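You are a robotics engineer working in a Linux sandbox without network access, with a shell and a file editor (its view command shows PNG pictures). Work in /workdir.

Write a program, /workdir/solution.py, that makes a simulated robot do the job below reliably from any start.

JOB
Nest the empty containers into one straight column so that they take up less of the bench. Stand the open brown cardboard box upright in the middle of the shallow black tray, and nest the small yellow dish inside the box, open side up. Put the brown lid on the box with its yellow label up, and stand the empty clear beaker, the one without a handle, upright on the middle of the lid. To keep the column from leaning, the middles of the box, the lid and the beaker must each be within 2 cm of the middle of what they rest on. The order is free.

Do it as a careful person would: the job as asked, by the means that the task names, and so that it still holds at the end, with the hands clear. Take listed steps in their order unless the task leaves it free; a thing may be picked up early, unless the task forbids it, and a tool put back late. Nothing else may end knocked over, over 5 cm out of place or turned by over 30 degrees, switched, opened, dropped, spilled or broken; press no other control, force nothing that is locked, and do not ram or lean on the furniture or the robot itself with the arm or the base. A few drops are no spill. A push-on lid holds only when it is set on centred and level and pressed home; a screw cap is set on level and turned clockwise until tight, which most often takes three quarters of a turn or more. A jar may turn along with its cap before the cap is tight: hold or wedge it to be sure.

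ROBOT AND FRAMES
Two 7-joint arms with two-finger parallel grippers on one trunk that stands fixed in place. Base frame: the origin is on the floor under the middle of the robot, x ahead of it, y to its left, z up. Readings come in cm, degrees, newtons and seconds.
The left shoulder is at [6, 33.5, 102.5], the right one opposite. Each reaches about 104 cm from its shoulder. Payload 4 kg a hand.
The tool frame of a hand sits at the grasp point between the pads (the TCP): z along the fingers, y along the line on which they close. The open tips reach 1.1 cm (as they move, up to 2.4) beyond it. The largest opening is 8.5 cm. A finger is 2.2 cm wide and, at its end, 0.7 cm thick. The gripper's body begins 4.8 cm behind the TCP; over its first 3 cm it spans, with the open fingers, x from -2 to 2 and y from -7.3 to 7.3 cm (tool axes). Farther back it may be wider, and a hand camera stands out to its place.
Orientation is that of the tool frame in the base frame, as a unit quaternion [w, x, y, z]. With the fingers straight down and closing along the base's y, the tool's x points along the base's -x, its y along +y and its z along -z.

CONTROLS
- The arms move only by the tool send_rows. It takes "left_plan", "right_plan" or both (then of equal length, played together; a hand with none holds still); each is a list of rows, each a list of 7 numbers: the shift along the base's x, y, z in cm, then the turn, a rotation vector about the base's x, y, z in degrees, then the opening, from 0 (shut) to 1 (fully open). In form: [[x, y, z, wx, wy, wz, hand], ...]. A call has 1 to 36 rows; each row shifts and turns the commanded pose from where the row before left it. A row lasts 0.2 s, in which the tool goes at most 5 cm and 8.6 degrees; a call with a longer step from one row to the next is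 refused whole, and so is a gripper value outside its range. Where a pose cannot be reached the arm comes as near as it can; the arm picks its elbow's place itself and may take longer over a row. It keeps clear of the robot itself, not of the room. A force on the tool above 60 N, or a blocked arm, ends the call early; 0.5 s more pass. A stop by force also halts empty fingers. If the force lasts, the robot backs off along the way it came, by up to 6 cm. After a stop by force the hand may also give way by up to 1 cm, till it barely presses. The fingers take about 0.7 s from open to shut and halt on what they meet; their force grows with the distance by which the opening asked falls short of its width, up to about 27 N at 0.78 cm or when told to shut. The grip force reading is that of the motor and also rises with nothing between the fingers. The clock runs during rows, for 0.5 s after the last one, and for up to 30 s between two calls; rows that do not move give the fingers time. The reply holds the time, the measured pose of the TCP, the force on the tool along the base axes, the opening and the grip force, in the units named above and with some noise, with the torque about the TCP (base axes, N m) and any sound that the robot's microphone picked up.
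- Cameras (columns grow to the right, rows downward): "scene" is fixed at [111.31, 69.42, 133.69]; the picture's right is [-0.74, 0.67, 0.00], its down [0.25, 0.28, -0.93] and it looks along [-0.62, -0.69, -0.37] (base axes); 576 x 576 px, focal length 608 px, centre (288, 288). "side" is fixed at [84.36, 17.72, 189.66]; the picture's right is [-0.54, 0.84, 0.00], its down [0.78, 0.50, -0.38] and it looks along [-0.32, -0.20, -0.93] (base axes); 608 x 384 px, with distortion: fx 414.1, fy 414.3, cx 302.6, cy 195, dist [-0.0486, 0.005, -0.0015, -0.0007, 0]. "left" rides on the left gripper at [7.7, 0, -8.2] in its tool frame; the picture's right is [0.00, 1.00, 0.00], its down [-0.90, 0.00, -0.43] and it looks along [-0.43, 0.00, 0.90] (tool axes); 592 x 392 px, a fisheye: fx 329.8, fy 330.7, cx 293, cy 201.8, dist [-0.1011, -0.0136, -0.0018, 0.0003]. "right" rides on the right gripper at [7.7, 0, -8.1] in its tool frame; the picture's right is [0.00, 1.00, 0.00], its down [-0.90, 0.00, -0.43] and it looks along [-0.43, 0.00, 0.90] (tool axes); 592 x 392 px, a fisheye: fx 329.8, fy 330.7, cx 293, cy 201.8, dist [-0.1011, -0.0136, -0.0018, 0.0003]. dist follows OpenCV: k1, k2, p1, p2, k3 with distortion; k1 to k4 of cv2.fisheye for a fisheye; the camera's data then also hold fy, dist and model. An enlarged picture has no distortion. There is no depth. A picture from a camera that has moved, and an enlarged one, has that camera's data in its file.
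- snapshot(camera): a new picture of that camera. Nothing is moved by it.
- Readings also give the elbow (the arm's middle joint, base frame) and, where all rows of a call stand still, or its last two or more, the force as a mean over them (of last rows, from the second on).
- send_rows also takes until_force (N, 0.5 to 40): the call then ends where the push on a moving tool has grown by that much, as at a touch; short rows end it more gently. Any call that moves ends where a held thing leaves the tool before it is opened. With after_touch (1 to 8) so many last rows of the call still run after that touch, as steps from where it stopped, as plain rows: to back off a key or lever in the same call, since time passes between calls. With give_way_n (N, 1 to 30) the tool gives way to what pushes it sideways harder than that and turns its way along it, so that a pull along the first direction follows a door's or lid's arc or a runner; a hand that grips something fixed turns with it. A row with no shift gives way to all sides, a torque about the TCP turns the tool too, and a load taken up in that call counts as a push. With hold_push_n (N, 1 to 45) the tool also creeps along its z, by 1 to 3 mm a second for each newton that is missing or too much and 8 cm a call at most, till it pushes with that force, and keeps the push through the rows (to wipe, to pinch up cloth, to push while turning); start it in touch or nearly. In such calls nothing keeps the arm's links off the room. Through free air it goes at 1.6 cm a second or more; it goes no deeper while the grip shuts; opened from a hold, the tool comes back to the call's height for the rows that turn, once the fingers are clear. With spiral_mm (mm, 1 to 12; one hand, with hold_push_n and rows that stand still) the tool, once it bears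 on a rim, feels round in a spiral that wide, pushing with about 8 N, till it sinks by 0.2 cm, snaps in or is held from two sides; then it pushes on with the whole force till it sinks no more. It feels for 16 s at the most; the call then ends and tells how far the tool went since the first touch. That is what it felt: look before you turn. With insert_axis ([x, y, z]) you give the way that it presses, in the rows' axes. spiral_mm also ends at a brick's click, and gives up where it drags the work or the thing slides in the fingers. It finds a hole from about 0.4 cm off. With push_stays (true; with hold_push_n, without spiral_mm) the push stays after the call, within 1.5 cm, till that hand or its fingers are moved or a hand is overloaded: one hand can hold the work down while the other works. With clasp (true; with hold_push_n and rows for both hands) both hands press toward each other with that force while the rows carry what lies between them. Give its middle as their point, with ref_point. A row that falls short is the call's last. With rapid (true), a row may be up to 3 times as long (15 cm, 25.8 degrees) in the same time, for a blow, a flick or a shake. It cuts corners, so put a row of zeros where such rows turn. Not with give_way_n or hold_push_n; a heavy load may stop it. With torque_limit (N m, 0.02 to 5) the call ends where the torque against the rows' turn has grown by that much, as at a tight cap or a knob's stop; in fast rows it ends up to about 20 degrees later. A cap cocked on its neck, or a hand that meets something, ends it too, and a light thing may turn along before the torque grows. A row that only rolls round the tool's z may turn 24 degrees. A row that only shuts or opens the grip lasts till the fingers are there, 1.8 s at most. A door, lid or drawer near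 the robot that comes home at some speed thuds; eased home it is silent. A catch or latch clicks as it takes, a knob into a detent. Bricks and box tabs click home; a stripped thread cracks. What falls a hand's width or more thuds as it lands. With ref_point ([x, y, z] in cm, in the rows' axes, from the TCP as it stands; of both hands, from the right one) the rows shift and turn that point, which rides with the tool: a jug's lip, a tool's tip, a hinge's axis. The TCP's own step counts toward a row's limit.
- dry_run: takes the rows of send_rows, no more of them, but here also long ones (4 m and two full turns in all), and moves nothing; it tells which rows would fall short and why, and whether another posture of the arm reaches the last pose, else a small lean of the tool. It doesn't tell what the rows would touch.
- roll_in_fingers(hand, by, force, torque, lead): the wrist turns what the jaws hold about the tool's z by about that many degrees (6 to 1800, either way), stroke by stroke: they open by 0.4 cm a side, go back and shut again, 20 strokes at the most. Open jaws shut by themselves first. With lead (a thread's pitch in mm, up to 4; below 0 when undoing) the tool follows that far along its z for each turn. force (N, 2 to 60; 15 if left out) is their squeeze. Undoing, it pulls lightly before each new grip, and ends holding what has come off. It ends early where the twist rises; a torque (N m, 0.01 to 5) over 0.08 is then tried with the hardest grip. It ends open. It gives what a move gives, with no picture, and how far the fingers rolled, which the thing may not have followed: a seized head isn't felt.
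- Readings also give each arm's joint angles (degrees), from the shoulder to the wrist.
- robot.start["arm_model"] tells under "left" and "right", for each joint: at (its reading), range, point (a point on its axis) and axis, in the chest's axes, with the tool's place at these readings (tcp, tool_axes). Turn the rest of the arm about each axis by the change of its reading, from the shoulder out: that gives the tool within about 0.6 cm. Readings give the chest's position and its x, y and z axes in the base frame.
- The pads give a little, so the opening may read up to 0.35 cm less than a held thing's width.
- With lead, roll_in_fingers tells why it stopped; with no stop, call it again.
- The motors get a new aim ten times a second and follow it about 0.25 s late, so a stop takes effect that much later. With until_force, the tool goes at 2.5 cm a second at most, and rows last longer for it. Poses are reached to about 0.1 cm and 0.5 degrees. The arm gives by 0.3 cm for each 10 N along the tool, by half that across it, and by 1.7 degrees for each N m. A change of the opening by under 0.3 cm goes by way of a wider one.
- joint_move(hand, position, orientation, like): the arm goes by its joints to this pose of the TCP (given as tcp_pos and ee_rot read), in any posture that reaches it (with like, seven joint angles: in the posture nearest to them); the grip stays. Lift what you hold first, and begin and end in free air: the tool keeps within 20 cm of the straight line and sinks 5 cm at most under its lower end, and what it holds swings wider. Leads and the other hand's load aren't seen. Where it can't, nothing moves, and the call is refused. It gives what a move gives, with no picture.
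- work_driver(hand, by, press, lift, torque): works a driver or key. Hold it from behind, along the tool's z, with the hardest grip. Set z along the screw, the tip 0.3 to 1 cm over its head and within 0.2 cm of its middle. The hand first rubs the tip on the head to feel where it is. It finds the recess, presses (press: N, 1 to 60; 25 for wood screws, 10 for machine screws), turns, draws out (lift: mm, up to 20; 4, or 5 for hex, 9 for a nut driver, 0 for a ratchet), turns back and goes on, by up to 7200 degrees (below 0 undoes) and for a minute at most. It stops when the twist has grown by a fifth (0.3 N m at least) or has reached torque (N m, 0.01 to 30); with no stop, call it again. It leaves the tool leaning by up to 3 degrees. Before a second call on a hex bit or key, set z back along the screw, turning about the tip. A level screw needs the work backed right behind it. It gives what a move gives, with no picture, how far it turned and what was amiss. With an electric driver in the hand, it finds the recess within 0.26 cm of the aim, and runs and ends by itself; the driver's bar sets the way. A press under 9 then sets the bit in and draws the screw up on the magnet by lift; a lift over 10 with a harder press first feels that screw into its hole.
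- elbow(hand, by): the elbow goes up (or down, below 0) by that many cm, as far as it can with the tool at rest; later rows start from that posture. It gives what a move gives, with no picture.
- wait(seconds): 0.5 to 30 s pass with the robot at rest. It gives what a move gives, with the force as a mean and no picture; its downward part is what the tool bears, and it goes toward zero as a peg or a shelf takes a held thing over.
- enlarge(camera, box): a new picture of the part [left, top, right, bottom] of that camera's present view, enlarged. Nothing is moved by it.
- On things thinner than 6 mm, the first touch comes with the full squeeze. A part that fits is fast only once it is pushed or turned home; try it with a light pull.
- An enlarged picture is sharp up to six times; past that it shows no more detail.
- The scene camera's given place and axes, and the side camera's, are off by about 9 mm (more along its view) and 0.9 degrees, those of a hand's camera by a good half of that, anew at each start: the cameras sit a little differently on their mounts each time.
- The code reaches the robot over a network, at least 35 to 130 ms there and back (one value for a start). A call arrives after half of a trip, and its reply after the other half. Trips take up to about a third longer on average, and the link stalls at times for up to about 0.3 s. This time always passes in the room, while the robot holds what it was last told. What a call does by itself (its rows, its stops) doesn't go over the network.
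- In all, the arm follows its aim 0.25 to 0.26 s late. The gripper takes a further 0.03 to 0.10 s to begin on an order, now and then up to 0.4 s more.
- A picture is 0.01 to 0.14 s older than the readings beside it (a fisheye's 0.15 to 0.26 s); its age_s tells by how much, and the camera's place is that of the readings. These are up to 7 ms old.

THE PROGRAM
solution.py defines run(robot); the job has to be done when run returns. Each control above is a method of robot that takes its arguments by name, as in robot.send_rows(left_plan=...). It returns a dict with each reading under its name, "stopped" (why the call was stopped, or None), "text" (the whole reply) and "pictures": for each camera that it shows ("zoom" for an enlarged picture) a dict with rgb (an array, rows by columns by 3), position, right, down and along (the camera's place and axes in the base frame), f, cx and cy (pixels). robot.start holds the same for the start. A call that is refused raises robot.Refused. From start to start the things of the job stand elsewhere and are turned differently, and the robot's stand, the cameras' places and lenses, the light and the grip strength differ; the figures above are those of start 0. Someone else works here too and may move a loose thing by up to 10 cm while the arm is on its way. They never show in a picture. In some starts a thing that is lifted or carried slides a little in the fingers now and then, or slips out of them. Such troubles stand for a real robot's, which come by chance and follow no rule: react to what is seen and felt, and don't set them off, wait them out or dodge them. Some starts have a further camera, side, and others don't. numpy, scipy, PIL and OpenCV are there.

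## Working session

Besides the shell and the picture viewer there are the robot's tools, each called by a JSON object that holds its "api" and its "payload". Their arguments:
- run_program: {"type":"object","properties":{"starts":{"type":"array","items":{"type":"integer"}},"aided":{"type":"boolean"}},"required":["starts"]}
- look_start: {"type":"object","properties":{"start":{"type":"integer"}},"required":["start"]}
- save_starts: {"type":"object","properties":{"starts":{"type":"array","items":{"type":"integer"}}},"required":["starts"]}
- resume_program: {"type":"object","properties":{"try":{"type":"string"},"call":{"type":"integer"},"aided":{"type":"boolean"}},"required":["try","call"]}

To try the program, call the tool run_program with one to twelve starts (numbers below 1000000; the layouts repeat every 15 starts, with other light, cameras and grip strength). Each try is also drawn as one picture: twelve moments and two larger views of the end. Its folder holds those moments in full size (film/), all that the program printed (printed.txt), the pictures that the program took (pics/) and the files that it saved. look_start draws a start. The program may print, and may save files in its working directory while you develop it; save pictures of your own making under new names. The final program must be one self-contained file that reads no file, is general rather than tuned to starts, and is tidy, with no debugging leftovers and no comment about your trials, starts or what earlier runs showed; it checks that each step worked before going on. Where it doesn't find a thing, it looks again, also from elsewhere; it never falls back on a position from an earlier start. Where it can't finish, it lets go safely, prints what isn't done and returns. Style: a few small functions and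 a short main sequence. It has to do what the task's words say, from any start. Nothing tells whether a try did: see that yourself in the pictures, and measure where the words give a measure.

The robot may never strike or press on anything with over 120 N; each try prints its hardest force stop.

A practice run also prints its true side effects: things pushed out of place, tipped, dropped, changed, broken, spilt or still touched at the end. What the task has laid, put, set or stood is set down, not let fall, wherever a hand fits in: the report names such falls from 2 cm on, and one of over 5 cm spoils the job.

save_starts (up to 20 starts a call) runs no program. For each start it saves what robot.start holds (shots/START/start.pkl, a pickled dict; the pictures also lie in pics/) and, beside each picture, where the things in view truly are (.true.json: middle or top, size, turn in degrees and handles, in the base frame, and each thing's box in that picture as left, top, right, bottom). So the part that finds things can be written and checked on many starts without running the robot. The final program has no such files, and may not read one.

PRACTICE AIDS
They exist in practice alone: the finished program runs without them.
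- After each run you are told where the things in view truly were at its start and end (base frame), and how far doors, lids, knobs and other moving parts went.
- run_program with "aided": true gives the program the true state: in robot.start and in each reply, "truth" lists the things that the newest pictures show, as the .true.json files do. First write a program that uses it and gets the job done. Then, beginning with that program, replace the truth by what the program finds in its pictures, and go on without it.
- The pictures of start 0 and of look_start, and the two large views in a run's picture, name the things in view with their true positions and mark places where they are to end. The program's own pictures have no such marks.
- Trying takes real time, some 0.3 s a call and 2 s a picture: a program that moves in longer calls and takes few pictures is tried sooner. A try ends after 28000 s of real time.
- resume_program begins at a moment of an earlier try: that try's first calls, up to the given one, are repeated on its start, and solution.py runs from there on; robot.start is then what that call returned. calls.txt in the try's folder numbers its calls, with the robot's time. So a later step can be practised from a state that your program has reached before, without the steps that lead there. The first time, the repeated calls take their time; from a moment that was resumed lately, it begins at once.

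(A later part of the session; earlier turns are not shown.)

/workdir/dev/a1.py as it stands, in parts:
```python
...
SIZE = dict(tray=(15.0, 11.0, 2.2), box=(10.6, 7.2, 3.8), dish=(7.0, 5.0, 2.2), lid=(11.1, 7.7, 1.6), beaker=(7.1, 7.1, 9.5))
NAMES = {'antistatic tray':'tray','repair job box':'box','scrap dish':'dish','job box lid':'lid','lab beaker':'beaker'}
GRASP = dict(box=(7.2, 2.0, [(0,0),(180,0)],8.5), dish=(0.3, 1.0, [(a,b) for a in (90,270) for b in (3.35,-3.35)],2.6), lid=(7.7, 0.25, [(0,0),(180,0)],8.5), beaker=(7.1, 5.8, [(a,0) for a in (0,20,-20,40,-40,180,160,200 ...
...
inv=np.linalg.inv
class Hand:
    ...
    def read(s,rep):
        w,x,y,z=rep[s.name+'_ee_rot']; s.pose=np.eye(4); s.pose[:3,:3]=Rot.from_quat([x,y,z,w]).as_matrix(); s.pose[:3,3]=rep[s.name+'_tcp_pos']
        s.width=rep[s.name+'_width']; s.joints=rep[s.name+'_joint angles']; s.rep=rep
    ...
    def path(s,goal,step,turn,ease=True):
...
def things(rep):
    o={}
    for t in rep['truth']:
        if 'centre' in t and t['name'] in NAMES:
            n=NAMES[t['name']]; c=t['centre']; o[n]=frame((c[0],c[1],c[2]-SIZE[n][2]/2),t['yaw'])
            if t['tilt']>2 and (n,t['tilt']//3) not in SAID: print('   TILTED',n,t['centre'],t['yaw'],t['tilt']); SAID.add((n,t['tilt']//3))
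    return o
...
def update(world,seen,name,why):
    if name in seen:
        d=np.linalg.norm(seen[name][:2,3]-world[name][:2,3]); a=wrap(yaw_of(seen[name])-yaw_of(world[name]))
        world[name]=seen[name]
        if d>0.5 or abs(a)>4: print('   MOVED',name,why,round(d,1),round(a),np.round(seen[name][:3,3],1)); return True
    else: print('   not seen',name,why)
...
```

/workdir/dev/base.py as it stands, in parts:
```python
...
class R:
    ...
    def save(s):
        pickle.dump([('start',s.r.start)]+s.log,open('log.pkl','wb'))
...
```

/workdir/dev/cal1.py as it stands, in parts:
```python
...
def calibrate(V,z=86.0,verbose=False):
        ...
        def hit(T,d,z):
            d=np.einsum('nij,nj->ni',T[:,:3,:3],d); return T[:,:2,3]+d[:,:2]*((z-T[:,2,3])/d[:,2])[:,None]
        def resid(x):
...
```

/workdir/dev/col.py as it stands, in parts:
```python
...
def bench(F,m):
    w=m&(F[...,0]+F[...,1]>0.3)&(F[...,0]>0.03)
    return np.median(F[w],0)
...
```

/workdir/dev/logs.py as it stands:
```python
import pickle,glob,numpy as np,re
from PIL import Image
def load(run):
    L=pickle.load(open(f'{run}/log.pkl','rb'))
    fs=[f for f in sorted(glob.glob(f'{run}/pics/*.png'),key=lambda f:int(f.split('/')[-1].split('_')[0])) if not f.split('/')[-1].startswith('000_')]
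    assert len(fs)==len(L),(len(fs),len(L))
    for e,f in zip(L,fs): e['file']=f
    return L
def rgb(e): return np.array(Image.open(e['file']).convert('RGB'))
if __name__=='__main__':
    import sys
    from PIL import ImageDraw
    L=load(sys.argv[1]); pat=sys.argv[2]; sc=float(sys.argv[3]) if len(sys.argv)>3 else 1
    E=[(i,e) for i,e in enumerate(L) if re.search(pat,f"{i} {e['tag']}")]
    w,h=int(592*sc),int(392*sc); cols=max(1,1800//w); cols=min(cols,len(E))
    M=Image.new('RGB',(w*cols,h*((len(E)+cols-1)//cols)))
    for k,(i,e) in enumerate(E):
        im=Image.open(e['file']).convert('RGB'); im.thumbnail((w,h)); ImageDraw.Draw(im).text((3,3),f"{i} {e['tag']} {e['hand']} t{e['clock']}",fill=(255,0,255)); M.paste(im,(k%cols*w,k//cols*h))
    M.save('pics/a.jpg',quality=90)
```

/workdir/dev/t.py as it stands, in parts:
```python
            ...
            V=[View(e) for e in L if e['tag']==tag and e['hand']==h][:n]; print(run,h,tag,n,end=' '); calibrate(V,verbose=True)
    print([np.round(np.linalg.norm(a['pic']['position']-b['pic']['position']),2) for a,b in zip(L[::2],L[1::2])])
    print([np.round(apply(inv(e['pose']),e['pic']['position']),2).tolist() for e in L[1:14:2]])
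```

View /workdir/pics/a.jpg

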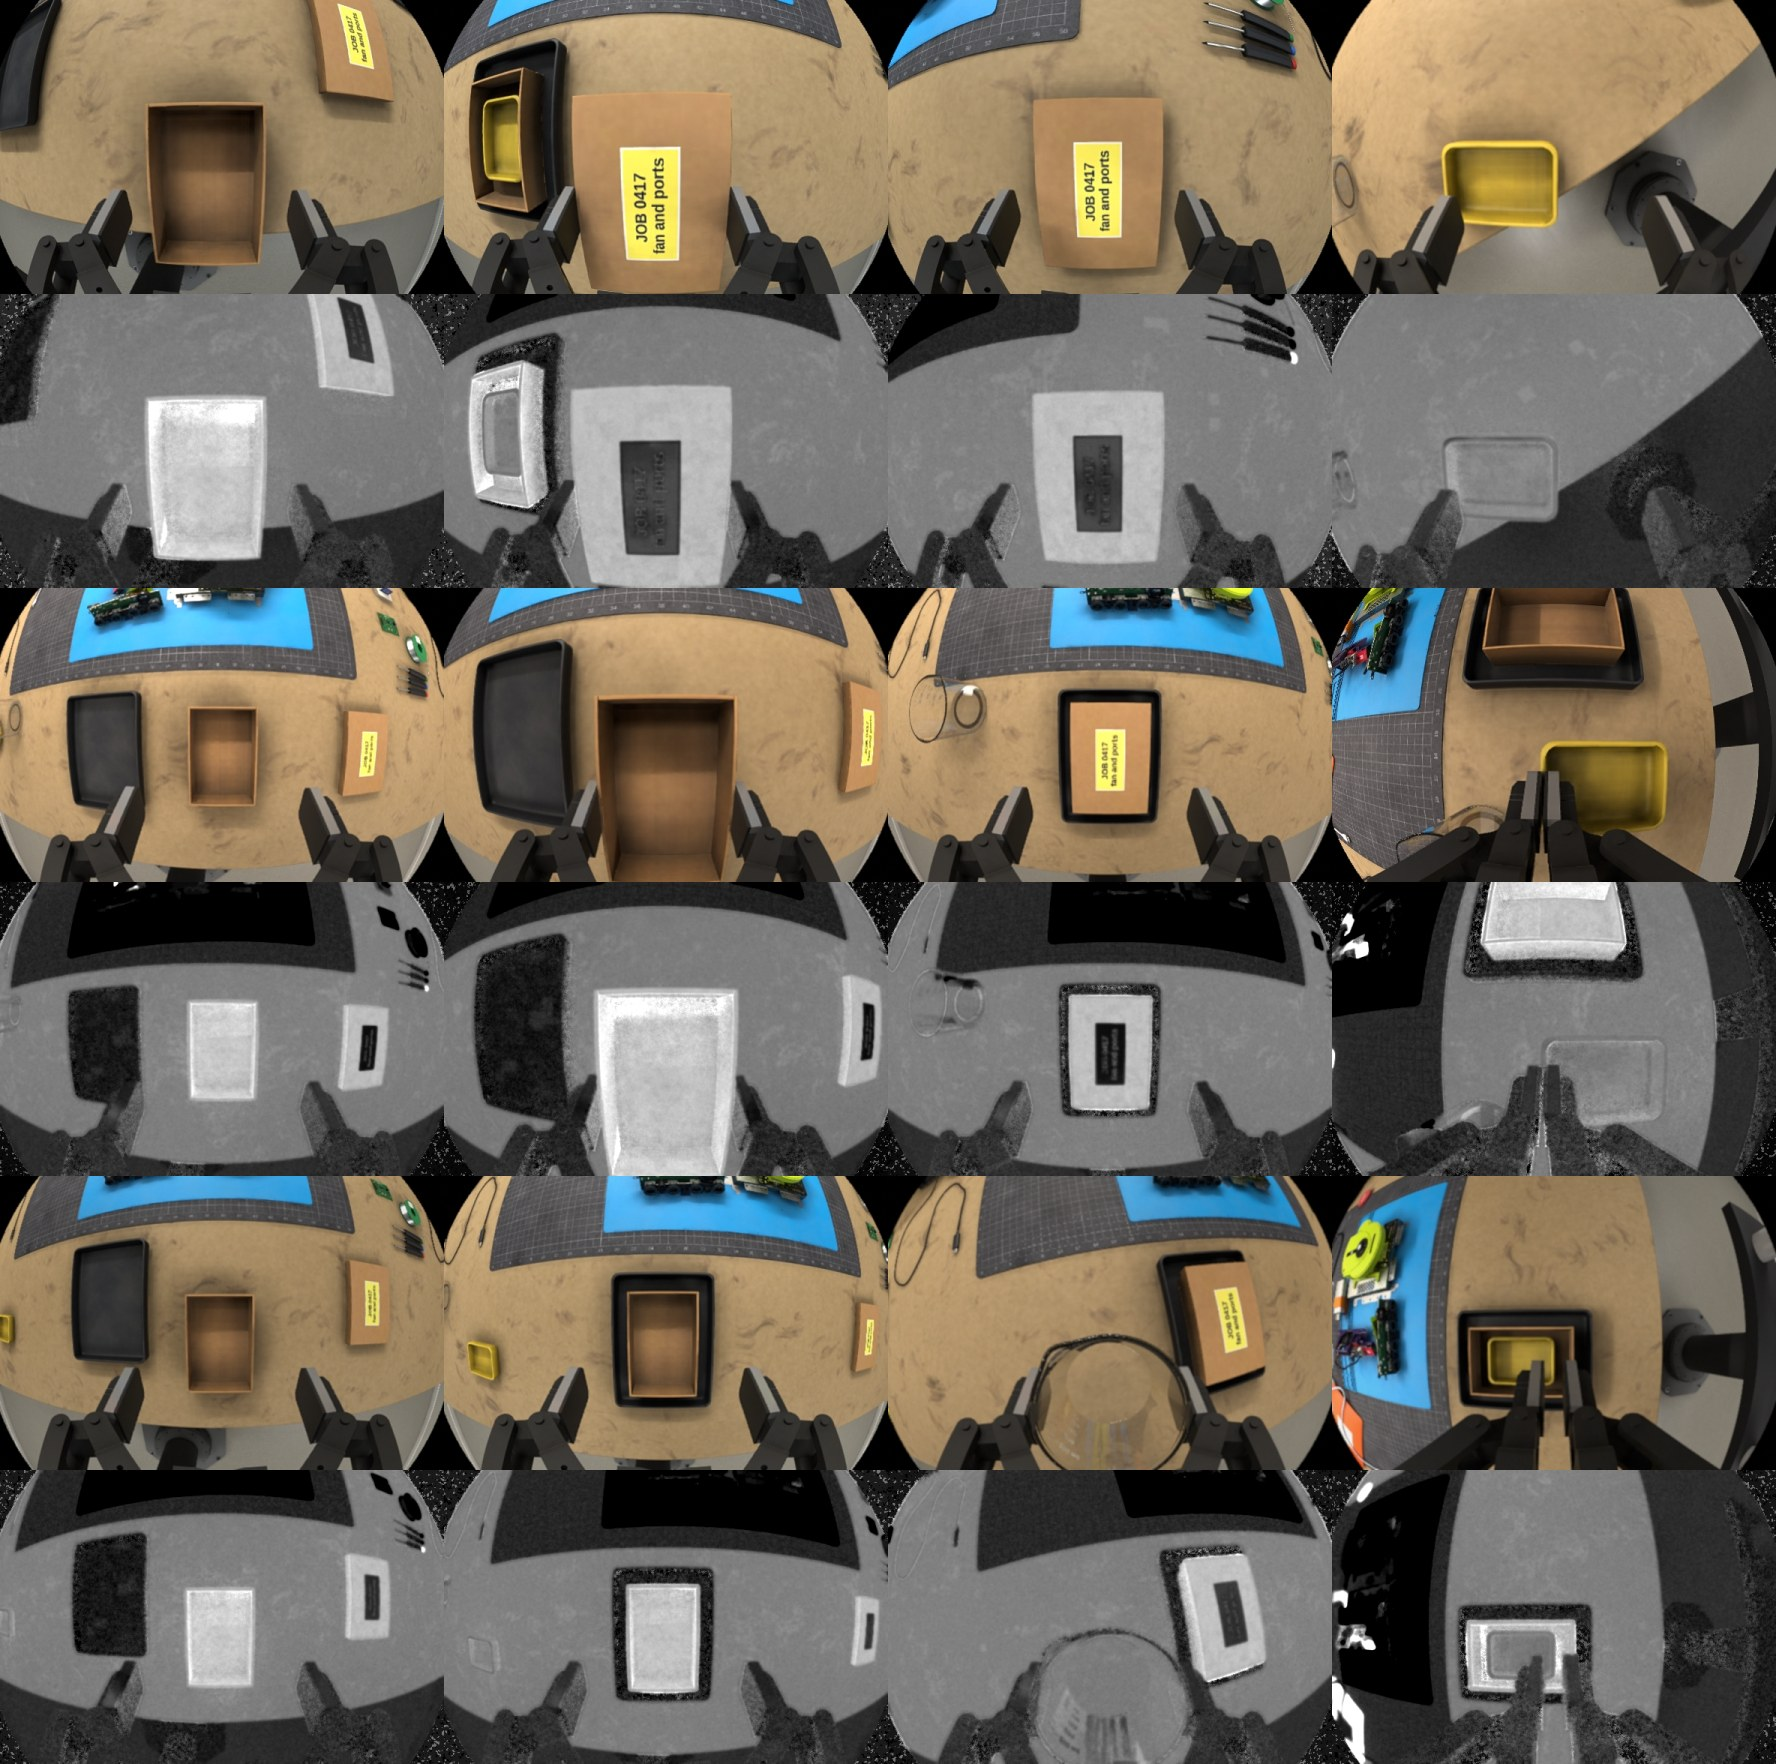

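```bash
cd /workdir; cat > dev/p1_geometry.py <<'E'
"""Nest the box, the dish, the lid and the beaker into one column in the black tray.

The hand cameras are calibrated on the bench's own texture, and each thing is found by fitting
its outline in several pictures. Lengths are in cm, angles in degrees. A pose is a 4 x 4 matrix;
that of a thing lies at the middle of its foot, with x along its length.
"""
import itertools
from collections import namedtuple

import cv2
import numpy as np
from numpy.linalg import inv, norm
from scipy.optimize import least_squares
from scipy.spatial.transform import Rotation

Shape = namedtuple("Shape", "size wall corner tone")
SHAPES = {
    "tray": Shape((15.0, 11.0, 2.2), 0.4, 1.2, "black"),
    "lid": Shape((11.1, 7.7, 1.6), None, 0.0, "brown"),
    "box": Shape((10.6, 7.2, 3.8), 0.2, 0.0, "brown"),
    "dish": Shape((7.0, 5.0, 2.2), 0.3, 0.8, "yellow"),
    "beaker": Shape((7.1, 7.1, 9.5), None, 0.0, "line"),
}
LABEL = (6.0, 2.8)
RIM_RADIUS, SPOUT_RADIUS, FOOT_RADIUS = 3.45, 3.8, 2.65
FULL_OPENING = 8.5


class Trouble(Exception):
    """A step did not go as planned."""


# ---------------------------------------------------------------- geometry

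def frame(position=(0, 0, 0), yaw=0.0, pitch=0.0, roll=0.0):
    pose = np.eye(4)
    pose[:3, :3] = Rotation.from_euler("ZYX", (yaw, pitch, roll), degrees=True).as_matrix()
    pose[:3, 3] = position
    return pose


def twist(values):
    """The pose of a shift and a rotation vector."""
    pose = np.eye(4)
    pose[:3, :3] = cv2.Rodrigues(np.radians(np.asarray(values[3:6], float)))[0]
    pose[:3, 3] = values[:3]
    return pose


def hand_frame(position, heading, lean):
    """A tool pose with the camera on the heading's side and the fingers leaning that way."""
    return frame(position, heading, -lean, 180)


def shifted(pose, x=0.0, y=0.0, z=0.0):
    moved = pose.copy()
    moved[:3, 3] += (x, y, z)
    return moved


def backed(pose, distance):
    """A tool pose drawn back along the fingers."""
    return shifted(pose, *(-distance * pose[:3, 2]))


def apply(pose, points):
    return np.asarray(points) @ pose[:3, :3].T + pose[:3, 3]


def wrap(angle):
    return (angle + 180) % 360 - 180


def yaw_of(pose):
    return np.degrees(np.arctan2(pose[1, 0], pose[0, 0]))


def tilt_of(pose):
    return np.degrees(np.arccos(np.clip(pose[2, 2], -1, 1)))


def rotation_between(start, end):
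    return Rotation.from_matrix(end[:3, :3] @ start[:3, :3].T).as_rotvec(degrees=True)


def lattice(xs, ys, zs, step=1.0):
    """Points that fill a block."""
    axes = [np.linspace(a, b, int(np.ceil(abs(b - a) / step)) + 1) for a, b in (xs, ys, zs)]
    return np.stack(np.meshgrid(*axes), -1).reshape(-1, 3)


def tip_reach(opening):
    """How far the fingertips stand beyond the TCP; they swing on links as they shut."""
    return np.sqrt(5.7 ** 2 - (opening / 2 - 0.5) ** 2) - 3.2


def finger_blocks(opening):
    """Blocks in the tool frame that cover the pads, their brackets and the links."""
    inner, tip = opening / 2, tip_reach(opening)
    spans = [(1.1, inner, inner + 0.9, tip, tip - 2.4), (1.4, inner, inner + 1.8, tip - 2.7, tip - 3.8),
             (2.0, inner, inner + 2.6, tip - 4.2, -4.8), (2.0, 0, 6.5 + opening / 10, -4.8, -7.8)]
    return [lattice((-half, half), (side * near, side * far), (low, high))
            for half, near, far, low, high in spans for side in (1, -1)]


BODY_BLOCKS = [lattice((-4.2, 4.2), (-4.2, 4.2), (-8, -24), 2.2), lattice((4, 10), (-2, 2), (-7, -11), 2),
               lattice((-7, -4), (-2, 2), (-7, -12), 2), lattice((4, 9), (-4.5, 4.5), (-14, -17), 2.5)]

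E
cat > dev/p2_vision.py <<'E'

# ---------------------------------------------------------------- pictures

def ramp(values, low, high):
    return np.clip((values - low) / (high - low), 0, 1).astype(np.float32)


def sample(image, pixels):
    pixels = pixels.astype(np.float32)
    return cv2.remap(image, pixels[..., 0], pixels[..., 1], cv2.INTER_LINEAR)


class View:
    """A hand camera's picture, with maps of the colours that tell the things from the bench."""

    def __init__(self, picture, mount, hand_blocks):
        self.given = np.eye(4)
        self.given[:3] = np.column_stack([picture[key] for key in ("right", "down", "along", "position")])
        self.pose = self.given @ mount
        self.focal = np.array([picture["f"], picture.get("fy", picture["f"])])
        self.centre = np.array([picture["cx"], picture["cy"]])
        self.dist = picture.get("dist") if picture.get("model") == "fisheye" else None
        self.rgb = cv2.GaussianBlur(picture["rgb"].astype(np.float32), (0, 0), 0.7) + 6
        self.free = self.free_of(hand_blocks)

    def project(self, points):
        local = apply(inv(self.pose), points)
        radius = np.hypot(local[..., 0], local[..., 1]) + 1e-9
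        angle = np.minimum(np.arctan2(radius, local[..., 2]), 1.3)
        bent = np.tan(angle) if self.dist is None else angle * np.polyval([*self.dist[::-1], 1], angle ** 2)
        return local[..., :2] * (bent / radius)[..., None] * self.focal + self.centre

    def free_of(self, blocks):
        """The pixels that show the room: inside the lens's circle and not covered by a hand."""
        rows, columns = np.indices(self.rgb.shape[:2])
        free = (np.hypot(columns - self.centre[0], rows - self.centre[1]) < 0.89 * self.focal[0]).astype(np.uint8)
        for block in blocks:
            cv2.fillConvexPoly(free, cv2.convexHull(self.project(block).astype(np.int32)), 0)
        return cv2.erode(free, np.ones((9, 9)), borderValue=0).astype(np.float32)

    def colours(self):
        """Redness, yellowness and brightness, as logarithms."""
        red, green, blue = np.log(self.rgb).transpose(2, 0, 1)
        return np.dstack([red - green, green - blue, green])

    def split_tones(self, bench_colour):
        """Per tone a map of where it is, and a map that is linear in the light, for exact edges."""
        red, yellow, bright = (self.colours() - (*bench_colour, 0)).transpose(2, 0, 1)
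        self.bare = (abs(red) < 0.05) & (abs(yellow) < 0.13) & (self.free > 0)
        dark = np.median(bright[self.bare] if self.bare.any() else bright) - bright
        line = cv2.morphologyEx(bright.astype(np.float32), cv2.MORPH_BLACKHAT,
                                cv2.getStructuringElement(cv2.MORPH_ELLIPSE, (13, 13)))
        self.tones = {
            "brown": ramp(red, 0.035, 0.085) * ramp(-dark, -2.3, -1.9) * ramp(-yellow, -0.9, -0.7),
            "yellow": ramp(yellow, 0.35, 0.65) * ramp(-red, -0.14, -0.08),
            "black": ramp(dark, 0.6, 1.1) * ramp(-red - yellow, 0.05, 0.2),
            "line": ramp(line, 0.08, 0.35),
        }
        r, g, b = self.rgb.transpose(2, 0, 1)
        self.linear = {"brown": r - g * np.float32(np.exp(bench_colour[0])), "black": -g, "line": line,
                       "yellow": g - b * np.float32(np.exp(bench_colour[1]))}


def ground(area, height, step):
    """A grid of points on a level plane; area is (x from, x to, y from, y to)."""
    x, y = np.meshgrid(np.arange(area[0], area[1], step), np.arange(area[2], area[3], step), indexing="ij")
    return np.dstack([x, y, np.full_like(x, height)]).astype(np.float32)


def bench_colour_in(views):
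    """The commonest warm colour."""
    colours = np.vstack([view.colours()[view.free > 0][::7, :2] for view in views])
    colours = colours[colours.sum(1) > 0.2]
    counts, reds, yellows = np.histogram2d(*colours.T, bins=50, range=((-0.1, 0.6), (-0.1, 0.9)))
    i, j = np.unravel_index(cv2.GaussianBlur(counts, (0, 0), 1.5).argmax(), counts.shape)
    return np.median(colours[(abs(colours - (reds[i], yellows[j])) < (0.05, 0.1)).all(1)], 0)


# ---------------------------------------------------------------- calibration

def bench_texture(view, grid):
    """The bench's marks as seen from straight above, and where a whole patch of them shows."""
    pixels = view.project(grid)
    bright = np.log(sample(view.rgb[..., 1], pixels) + 1)
    bare = cv2.erode((sample(view.bare.astype(np.float32), pixels) > 0.9).astype(np.uint8), np.ones((5, 5)))
    marks = np.clip(bright - cv2.GaussianBlur(bright, (0, 0), 5), -0.1, 0.1) * bare
    return marks, (cv2.blur(bare.astype(np.float32), (27, 27)) > 0.97).astype(np.uint8)


def matching_marks(first, second, search, half=13):
    """Yield a patch's place in the first texture and how far it is shifted in the second."""
    margin = search + half
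    both = np.zeros_like(first[1])
    both[margin:-margin, margin:-margin] = (first[1] & second[1])[margin:-margin, margin:-margin]
    corners = cv2.goodFeaturesToTrack(first[0], 40, 0.02, half, mask=both, blockSize=half)
    for j, i in [] if corners is None else corners[:, 0].astype(int):
        match = cv2.matchTemplate(second[0][i - margin:i + margin + 1, j - margin:j + margin + 1],
                                  first[0][i - half:i + half + 1, j - half:j + half + 1], cv2.TM_CCOEFF_NORMED)
        _, peak, _, (b, a) = cv2.minMaxLoc(match)
        if peak > 0.6 and 0 < a < 2 * search and 0 < b < 2 * search:
            yield (i, j), (a - search + summit(*match[a - 1:a + 2, b]), b - search + summit(*match[a, b - 1:b + 2]))


def summit(before, peak, after):
    """Where a parabola through three samples is highest."""
    return np.clip(0.5 * (before - after) / np.minimum(before - 2 * peak + after, -1e-9), -1, 1)


def calibrate(views, area, height, step=0.125):
    """The camera's mounting error and the bench's height that make all views of its marks agree."""
    guess, given = np.array([0, 0, 0, 0, 0, 0, height], float), np.array([view.given for view in views])

    def landing(poses, rays, level):
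        rays = np.einsum("nij,nj->ni", poses[:, :3, :3], rays)
        return poses[:, :2, 3] + rays[:, :2] * ((level - poses[:, 2, 3]) / rays[:, 2])[:, None]

    def misfit(values):
        poses = given @ twist(values)
        return (landing(poses[one], rays_one, values[6]) - landing(poses[two], rays_two, values[6])).ravel()

    for search, noise in ((36, 0.3), (6, 0.04)):
        grid = ground(area, guess[6], step)
        textures = [bench_texture(view, grid) for view in views]
        pairs = [(a, b, apply(inv(views[a].pose), grid[at]), apply(inv(views[b].pose), grid[at] + (step * dx, step * dy, 0)))
                 for a, b in itertools.combinations(range(len(views)), 2)
                 for at, (dx, dy) in matching_marks(textures[a], textures[b], search)]
        if len(pairs) < 60:
            raise Trouble("too little of the bench shows to calibrate the camera")
        one, two, rays_one, rays_two = map(np.array, zip(*pairs))
        guess = least_squares(misfit, guess, loss="cauchy", f_scale=noise).x
        for view in views:
            view.pose = view.given @ twist(guess)
    if np.median(abs(misfit(guess))) > 0.06:
        raise Trouble("the camera's views of the bench do not agree")
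    return twist(guess), guess[6]


# ---------------------------------------------------------------- finding things

def edge_model(name):
    """Rows of (point, direction along the edge, direction out of the tone, normals of its two faces)."""
    (length, width, height), _, corner, _ = SHAPES[name]
    up, rows = np.array([0, 0, 1.0]), []
    if name == "beaker":
        for radius, level, count in ((RIM_RADIUS, height - 0.1, 48), (FOOT_RADIUS, 0.2, 20)):
            for angle in np.linspace(0, 360, count, endpoint=False):
                out, along, _ = frame(yaw=angle)[:3, :3].T
                rows.append((radius * out + level * up, along, out, up, -up))
        return np.array(rows)
    for side in range(4):
        out, along, _ = frame(yaw=90 * side)[:3, :3].T
        depth, half = (np.array([length, width]) / 2)[[side % 2, 1 - side % 2]]
        for offset in np.linspace(-1, 1, int(3.5 * half)) * (half - corner - 0.3):
            rows.append((depth * out + offset * along + (height - corner / 20) * up, along, out + up, out, up))
            rows.append((depth * out + offset * along + corner / 6 * (up - out), along, out - up, out, -up))
        for level in [] if corner else np.arange(0.4, height - 0.3, 0.6):
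            rows.append((depth * out + half * along + level * up, up, out + along, out, along))
        for offset in np.linspace(-0.8, 0.8, 10) if name == "lid" else []:
            point = (LABEL[side % 2] * out + offset * LABEL[1 - side % 2] * along) / 2 + (height + 0.03) * up
            rows.append((point, along, -out, up, -up))
    return np.array(rows)


EDGES = {name: edge_model(name) for name in SHAPES}
FLAT, FREE = (9, 9, 1e-4, 1e-3, 1e-3, 40), (3, 3, 1, 12, 12, 30)


def hides(name, pose, points, eye, from_behind):
    """Which points this thing hides from the eye or, with from_behind, also forms the background of."""
    (length, width, height), wall, _, _ = SHAPES[name]
    points, eye = apply(inv(pose), points), apply(inv(pose), eye)
    rays = eye - points + 1e-9
    ends = (np.array([[[-length / 2, -width / 2, 0]], [[length / 2, width / 2, height]]]) - points) / rays
    enter, leave = ends.min(0).max(1), ends.max(0).min(1)
    hidden = (enter < leave) & ((leave > 0.005) | from_behind)
    if wall and not from_behind:
        at_rim = points + rays * ends[1][:, 2:]
        hidden &= (enter > 0) | (abs(at_rim[:, :2]) > (length / 2 - wall - 0.2, width / 2 - wall - 0.2)).any(1)
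    return hidden


def outline(view, name, pose, others):
    """The thing's outline where the view shows it: points, their pixels and outward normals."""
    edges, eye = EDGES[name], view.pose[:3, 3]
    facing = np.einsum("nij,nj->ni", edges[:, 3:], apply(inv(pose), eye) - edges[:, 0]) > 0
    edges = edges[facing[:, 0] != facing[:, 1]]
    pixels, along, out = (view.project(apply(pose, edges[:, 0] + 0.1 * step)) for step in (0, edges[:, 1], edges[:, 2]))
    normals = (along - pixels) @ [[0, 1], [-1, 0]]
    normals *= (np.sign((normals * (out - pixels)).sum(1)) / (norm(normals, axis=1) + 1e-9))[:, None]
    shown = sample(view.free, pixels[None])[0] > 0.9
    for other, place in others.items():
        if other not in (name, "beaker"):
            alike = SHAPES[other].tone == SHAPES[name].tone
            beside = apply(pose, edges[:, 0] + 0.2 * alike * edges[:, 2])
            shown &= ~hides(other, place, beside, eye, alike) | ((edges[:, 3, 2] == 1) & (name == "lid"))
    return edges[shown, 0], pixels[shown], normals[shown]


def edge_response(image, tone, pixels, normals, offsets, gap):
    """How much the map looks like an edge (or a dark line) at offsets along the normals."""
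    def strip(shift):
        return sample(image, pixels[:, None] + normals[:, None] * (offsets + shift)[..., None])
    if tone == "line":
        return strip(0) - (strip(-2.5 * gap) + strip(2.5 * gap)) / 2
    return strip(-gap) - strip(gap)


def edge_offsets(view, tone, pixels, normals, search):
    """How many pixels away each outline point finds its edge, and how clear that edge is."""
    offsets, rows = np.linspace(-search, search, 2 * int(search) + 1), np.arange(len(pixels))
    response = edge_response(view.tones[tone], tone, pixels, normals, offsets, 2.0)
    best = (response - 0.3 * abs(offsets) / search).argmax(1)
    close = offsets[best, None] + np.linspace(-2.5, 2.5, 11)
    slope = edge_response(view.linear[tone], tone, pixels, normals, close, 0.8)
    peak = slope[:, 1:-1].argmax(1) + 1
    exact = close[rows, peak] + 0.5 * summit(*(slope[rows, peak + k] for k in (-1, 0, 1)))
    return exact, np.clip(response[rows, best], 0, 1)


def agreement(views, name, pose, others):
    """The share of the visible outline that lies on clear edges; 0 if too little of it is in view."""
    hits = [np.zeros(0)]
    for view in views:
        _, pixels, normals = outline(view, name, pose, others)
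        if len(pixels):
            offsets, clear = edge_offsets(view, SHAPES[name].tone, pixels, normals, 4)
            hits.append((clear > 0.35) & (abs(offsets) < 2.5))
    hits = np.concatenate(hits)
    return hits.mean() if len(hits) >= 15 else 0.0


def fit(views, name, start, others, slack, searches=(1.2, 0.8, 0.5, 0.3, 0.2, 0.2)):
    """Move a pose, within the slack of its six axes, till the outline lies on the edges in all views."""
    middle = frame((0, 0, SHAPES[name].size[2] / 2))
    values, nudges = np.zeros(6), np.diag([0.01] * 3 + [0.1] * 3)
    stiffness = np.diag(1 / np.square(slack))

    def pose_at(values):
        return start @ middle @ twist(values) @ inv(middle)

    for search in searches:
        pose, nudged, rows = pose_at(values), [pose_at(values + nudge) for nudge in nudges], [np.zeros((0, 9))]
        for view in views:
            points, pixels, normals = outline(view, name, pose, others)
            if len(points):
                span = max(3.0, search * view.focal[0] / norm(view.pose[:3, 3] - apply(pose, middle[:3, 3])))
                slopes = ((view.project(np.array([apply(p, points) for p in nudged])) - pixels) * normals).sum(2).T
                rows.append(np.column_stack([slopes / nudges.diagonal(), *edge_offsets(view, SHAPES[name].tone, pixels, normals, span),
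                                             np.full(len(points), span)]))
        rows, change = np.vstack(rows), np.zeros(6)
        slopes, (offsets, clear, span) = rows[:, :6], rows[:, 6:].T
        for tolerance in (0.6, 0.35, 0.2):
            weighted = slopes.T * 0.2 * clear ** 2 / (1 + ((offsets - slopes @ change) / (tolerance * span)) ** 2)
            change = np.linalg.solve(weighted @ slopes + stiffness, weighted @ offsets - stiffness @ values)
        values = values + change
    return pose_at(values)


def top_view(views, maps, grid):
    """The mean of the views' maps on a level grid."""
    total, count = 0, 0.3
    for view, image in zip(views, maps):
        pixels = view.project(grid)
        total, count = total + sample(image * view.free, pixels), count + sample(view.free, pixels)
    return total / count


def stencil(name, yaw, step):
    """Plus one just inside the thing's top edge and minus one just outside; a ring for the beaker."""
    length, width, _ = SHAPES[name].size
    half = step * int((np.hypot(length, width) / 2 + 1.5) / step)
    x, y, _ = abs(apply(frame(yaw=-yaw), ground((-half, half + step / 2) * 2, 0, step))).transpose(2, 0, 1)
    if name == "beaker":
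        out = abs(np.hypot(x, y) - RIM_RADIUS) - 0.25
    else:
        out = np.maximum(x - length / 2, y - width / 2)
    if name == "lid":
        out = np.maximum(out, -np.maximum(x - LABEL[0] / 2, y - LABEL[1] / 2))
    inside, outside = (out <= 0) & (out > -1.5), (out > 0) & (out < 1)
    return inside / inside.sum() - outside / outside.sum()


def candidates(views, name, area, level, count, step=0.25):
    """The likeliest poses of a thing that stands upright at about this level."""
    grid = ground(area, level + SHAPES[name].size[2], step)
    seen = top_view(views, [view.tones[SHAPES[name].tone] for view in views], grid)
    yaws = [0] if name == "beaker" else range(-90, 90, 10)
    match = np.array([cv2.filter2D(seen, -1, stencil(name, yaw, step), borderType=cv2.BORDER_CONSTANT) for yaw in yaws])
    for _ in range(count):
        k, i, j = np.unravel_index(match.argmax(), match.shape)
        if match[k, i, j] < 0.1:
            return
        yield frame((*grid[i, j, :2], level), yaws[k])
        match[:, max(0, i - 10):i + 11, max(0, j - 10):j + 11] = 0


def turned_to_spout(views, pose):
    """The beaker's pose with its x toward the spout, where the rim's line bulges out."""
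    turns = [pose @ frame(yaw=yaw) for yaw in range(0, 360, 6)]
    probes = np.array([apply(turn, [(SPOUT_RADIUS, 0, 9.4), (RIM_RADIUS - 0.05, 0, 9.4)]) for turn in turns])
    bulge = top_view(views, [view.tones["line"] for view in views], probes) @ (1, -1)
    return turns[np.argmax(np.roll(bulge, 1) + bulge + np.roll(bulge, -1))]

E
cat > dev/tv.py <<'E'
import sys,time; sys.path.insert(0,'dev')
import logs, pickle, re
from PIL import Image
exec(open('dev/p1_geometry.py').read()); exec(open('dev/p2_vision.py').read())
np.set_printoptions(suppress=True,linewidth=200,precision=2)
NAMES = {'antistatic tray':'tray','repair job box':'box','scrap dish':'dish','job box lid':'lid','lab beaker':'beaker'}
def truth(e):
    o={}
    for t in e['truth']:
        if 'centre' in t and t['name'] in NAMES:
            n=NAMES[t['name']]; c=t['centre']; o[n]=frame((c[0],c[1],c[2]-SHAPES[n].size[2]/2),t['yaw'])
    return o
def mkview(e,mount=np.eye(4),col=None):
    B=[apply(e['pose'],b) for b in finger_blocks(e['width'])]
    if 'other' in e: B+=[apply(e['other'][0],b) for b in finger_blocks(e['other'][1])+BODY_BLOCKS]
    v=View(dict(e['pic'],rgb=logs.rgb(e)),mount,B); v.e=e
    if col is not None: v.split_tones(col)
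    return v
def setup(run):
    L=logs.load(run); C={}; S=[]
    for h in ('left','right'):
        V=[mkview(e) for e in L if e['tag']=='survey' and e['hand']==h][:7]
        col=bench_colour_in(V)
        for v in V: v.split_tones(col)
        s=1 if h=='left' else -1
        m,z=calibrate(V,(42,90,*sorted((-15*s,60*s))),86.0); C[h]=(m,col,z); S+=V
    return L,C,S
def err(P,T,name):
    a=wrap(yaw_of(P)-yaw_of(T)); a=a if name=='beaker' else wrap(2*a)/2
    return np.r_[P[:3,3]-T[:3,3],a,tilt_of(P)]
def draw(v,things,others={}):
    im=logs.rgb(v.e).copy(); im[v.free<0.5]//=2
    for n,P in things.items():
        _,px,nm=outline(v,n,P,others)
        if len(px)==0: continue
        o,c=edge_offsets(v,SHAPES[n].tone,px,nm,4)
        for p,ok in zip(px,(c>0.35)&(abs(o)<2.5)): cv2.circle(im,tuple(np.round(p).astype(int)),1,(0,255,0) if ok else (255,0,255),-1)
    return im
if __name__=='__main__':
    for run in sys.argv[1:]:
        t=time.time(); L,C,S=setup(run); print(run,'cal %.1fs'%(time.time()-t),[(c[1],round(c[2],2)) for c in C.values()])
        T={}
        for v in S: T.update(truth(v.e))
        W={}
        for n in SHAPES:
            t=time.time(); R=[]
            for c in candidates(S,n,(42,90,-60,60),86.0,4):
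                P=fit(S,n,c,W,FLAT); R.append((agreement(S,n,P,W),P))
            R.sort(key=lambda r:-r[0]); P=R[0][1]
            F=fit(S,n,P,W,FREE)
            if n=='beaker': P=turned_to_spout(S,P)
            W[n]=P
            print('  ',n,np.array([r[0] for r in R]),err(P,T[n],n),'free',err(F,T[n],n),'%.1fs'%(time.time()-t))
    Image.fromarray(np.vstack([np.hstack([draw(v,W,W) for v in S[i:i+3]]) for i in (0,7)])).save('pics/a.jpg',quality=90)
E
python3 dev/tv.py runs/007_start0 runs/006_start6 runs/006_start1 runs/007_start5
```

```text
runs/007_start0 cal 35.5s [(array([0.18, 0.31], dtype=float32), np.float64(86.02)), (array([0.14, 0.28], dtype=float32), np.float64(86.01))]
   tray [0.99 0.99 0.99 0.43] [-0.17 -0.01 -0.   -0.02  0.  ] free [-0.13 -0.   -0.14 -0.02  0.34] 1.8s
   lid [1.   0.43 0.36 0.25] [-0.07 -0.07  0.    0.08  0.  ] free [-0.08 -0.06  0.08  0.04  0.77] 0.7s
   box [1.   1.   0.68 0.63] [-0.07 -0.05  0.    0.02  0.  ] free [-0.06 -0.    0.05 -0.07  1.2 ] 1.0s
   dish [0.98 0.98 0.48 0.16] [-0.04 -0.03  0.   -0.12  0.  ] free [ 0.1  -0.11  0.17  0.01  5.65] 0.7s
   beaker [0.81 0.33 0.19 0.12] [   0.08   -0.06    0.05 -179.03    0.  ] free [-0.07 -0.11 -0.06 20.4   1.11] 0.8s
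runs/006_start6 cal 10.9s [(array([0.18, 0.31], dtype=float32), np.float64(85.93)), (array([0.17, 0.31], dtype=float32), np.float64(86.07))]
   tray [1.   1.   1.   0.18] [-0.02 -0.02 -0.    0.02  0.  ] free [ 0.02 -0.   -0.1  -0.02  0.29] 0.9s
   lid [1.   0.37 0.36 0.22] [ 0.15 -0.01  0.   -0.15  0.  ] free [ 0.11  0.04  0.12 -0.12  0.46] 0.8s
   box [1.   1.   0.67 0.54] [ 0.1   0.03 -0.   -0.13  0.  ] free [ 0.14  0.06 -0.04  0.03  1.65] 0.8s
   dish [1.   1.   0.49 0.47] [ 0.14 -0.06  0.    0.18  0.  ] free [ 0.07 -0.12  0.02 -0.29  4.36] 1.2s
   beaker [0.83 0.23 0.22 0.12] [ -0.01  -0.13   0.05 175.3    0.  ] free [  0.1   -0.08  -0.12 116.13   0.27] 0.8s
runs/006_start1 cal 3.0s [(array([0.17, 0.3 ], dtype=float32), np.float64(85.96)), (array([0.15, 0.31], dtype=float32), np.float64(86.03))]
   tray [0.97 0.97 0.97 0.27] [ 0.02 -0.09 -0.   -0.17  0.  ] free [ 0.04 -0.09 -0.12 -0.17  0.24] 0.9s
   lid [1.   0.32 0.25 0.14] [ 0.02 -0.09  0.   -0.03  0.  ] free [ 0.02 -0.07  0.08 -0.05  0.05] 0.9s
   box [1.   1.   0.61 0.46] [ 0.06 -0.06  0.   -0.16  0.  ] free [ 0.07 -0.04  0.02 -0.22  1.03] 0.6s
   dish [1.   0.45 0.43 0.37] [ 0.1  -0.08  0.   -0.63  0.  ] free [ 0.09 -0.17  0.13 -0.55  3.09] 1.2s
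   beaker [0.85 0.33 0.3  0.26] [   0.21   -0.02    0.05 -176.86    0.  ] free [  0.31  -0.15  -0.1  -19.33   1.27] 1.0s
runs/007_start5 cal 6.3s [(array([0.2 , 0.32], dtype=float32), np.float64(85.95)), (array([0.19, 0.32], dtype=float32), np.float64(86.05))]
   tray [0.97 0.97 0.97 0.42] [-0.02  0.03 -0.   -0.01  0.  ] free [ 0.02  0.03 -0.13 -0.01  0.23] 0.9s
   lid [1.   0.35 0.24 0.16] [ 0.06 -0.05  0.   -0.05  0.  ] free [ 0.03 -0.01  0.11 -0.04  0.43] 1.0s
   box [1.   1.   1.   0.63] [ 0.02 -0.   -0.    0.04  0.  ] free [ 0.04  0.06 -0.09  0.16  1.96] 0.9s
   dish [0.97 0.97 0.97 0.18] [ 0.11 -0.03 -0.    0.29  0.  ] free [ 0.07 -0.03 -0.05  0.48  3.16] 1.2s
   beaker [0.8  0.46 0.29 0.1 ] [  0.06   0.17   0.05 177.37   0.  ] free [  0.12   0.23  -0.03 -96.78   0.39] 0.5s
```

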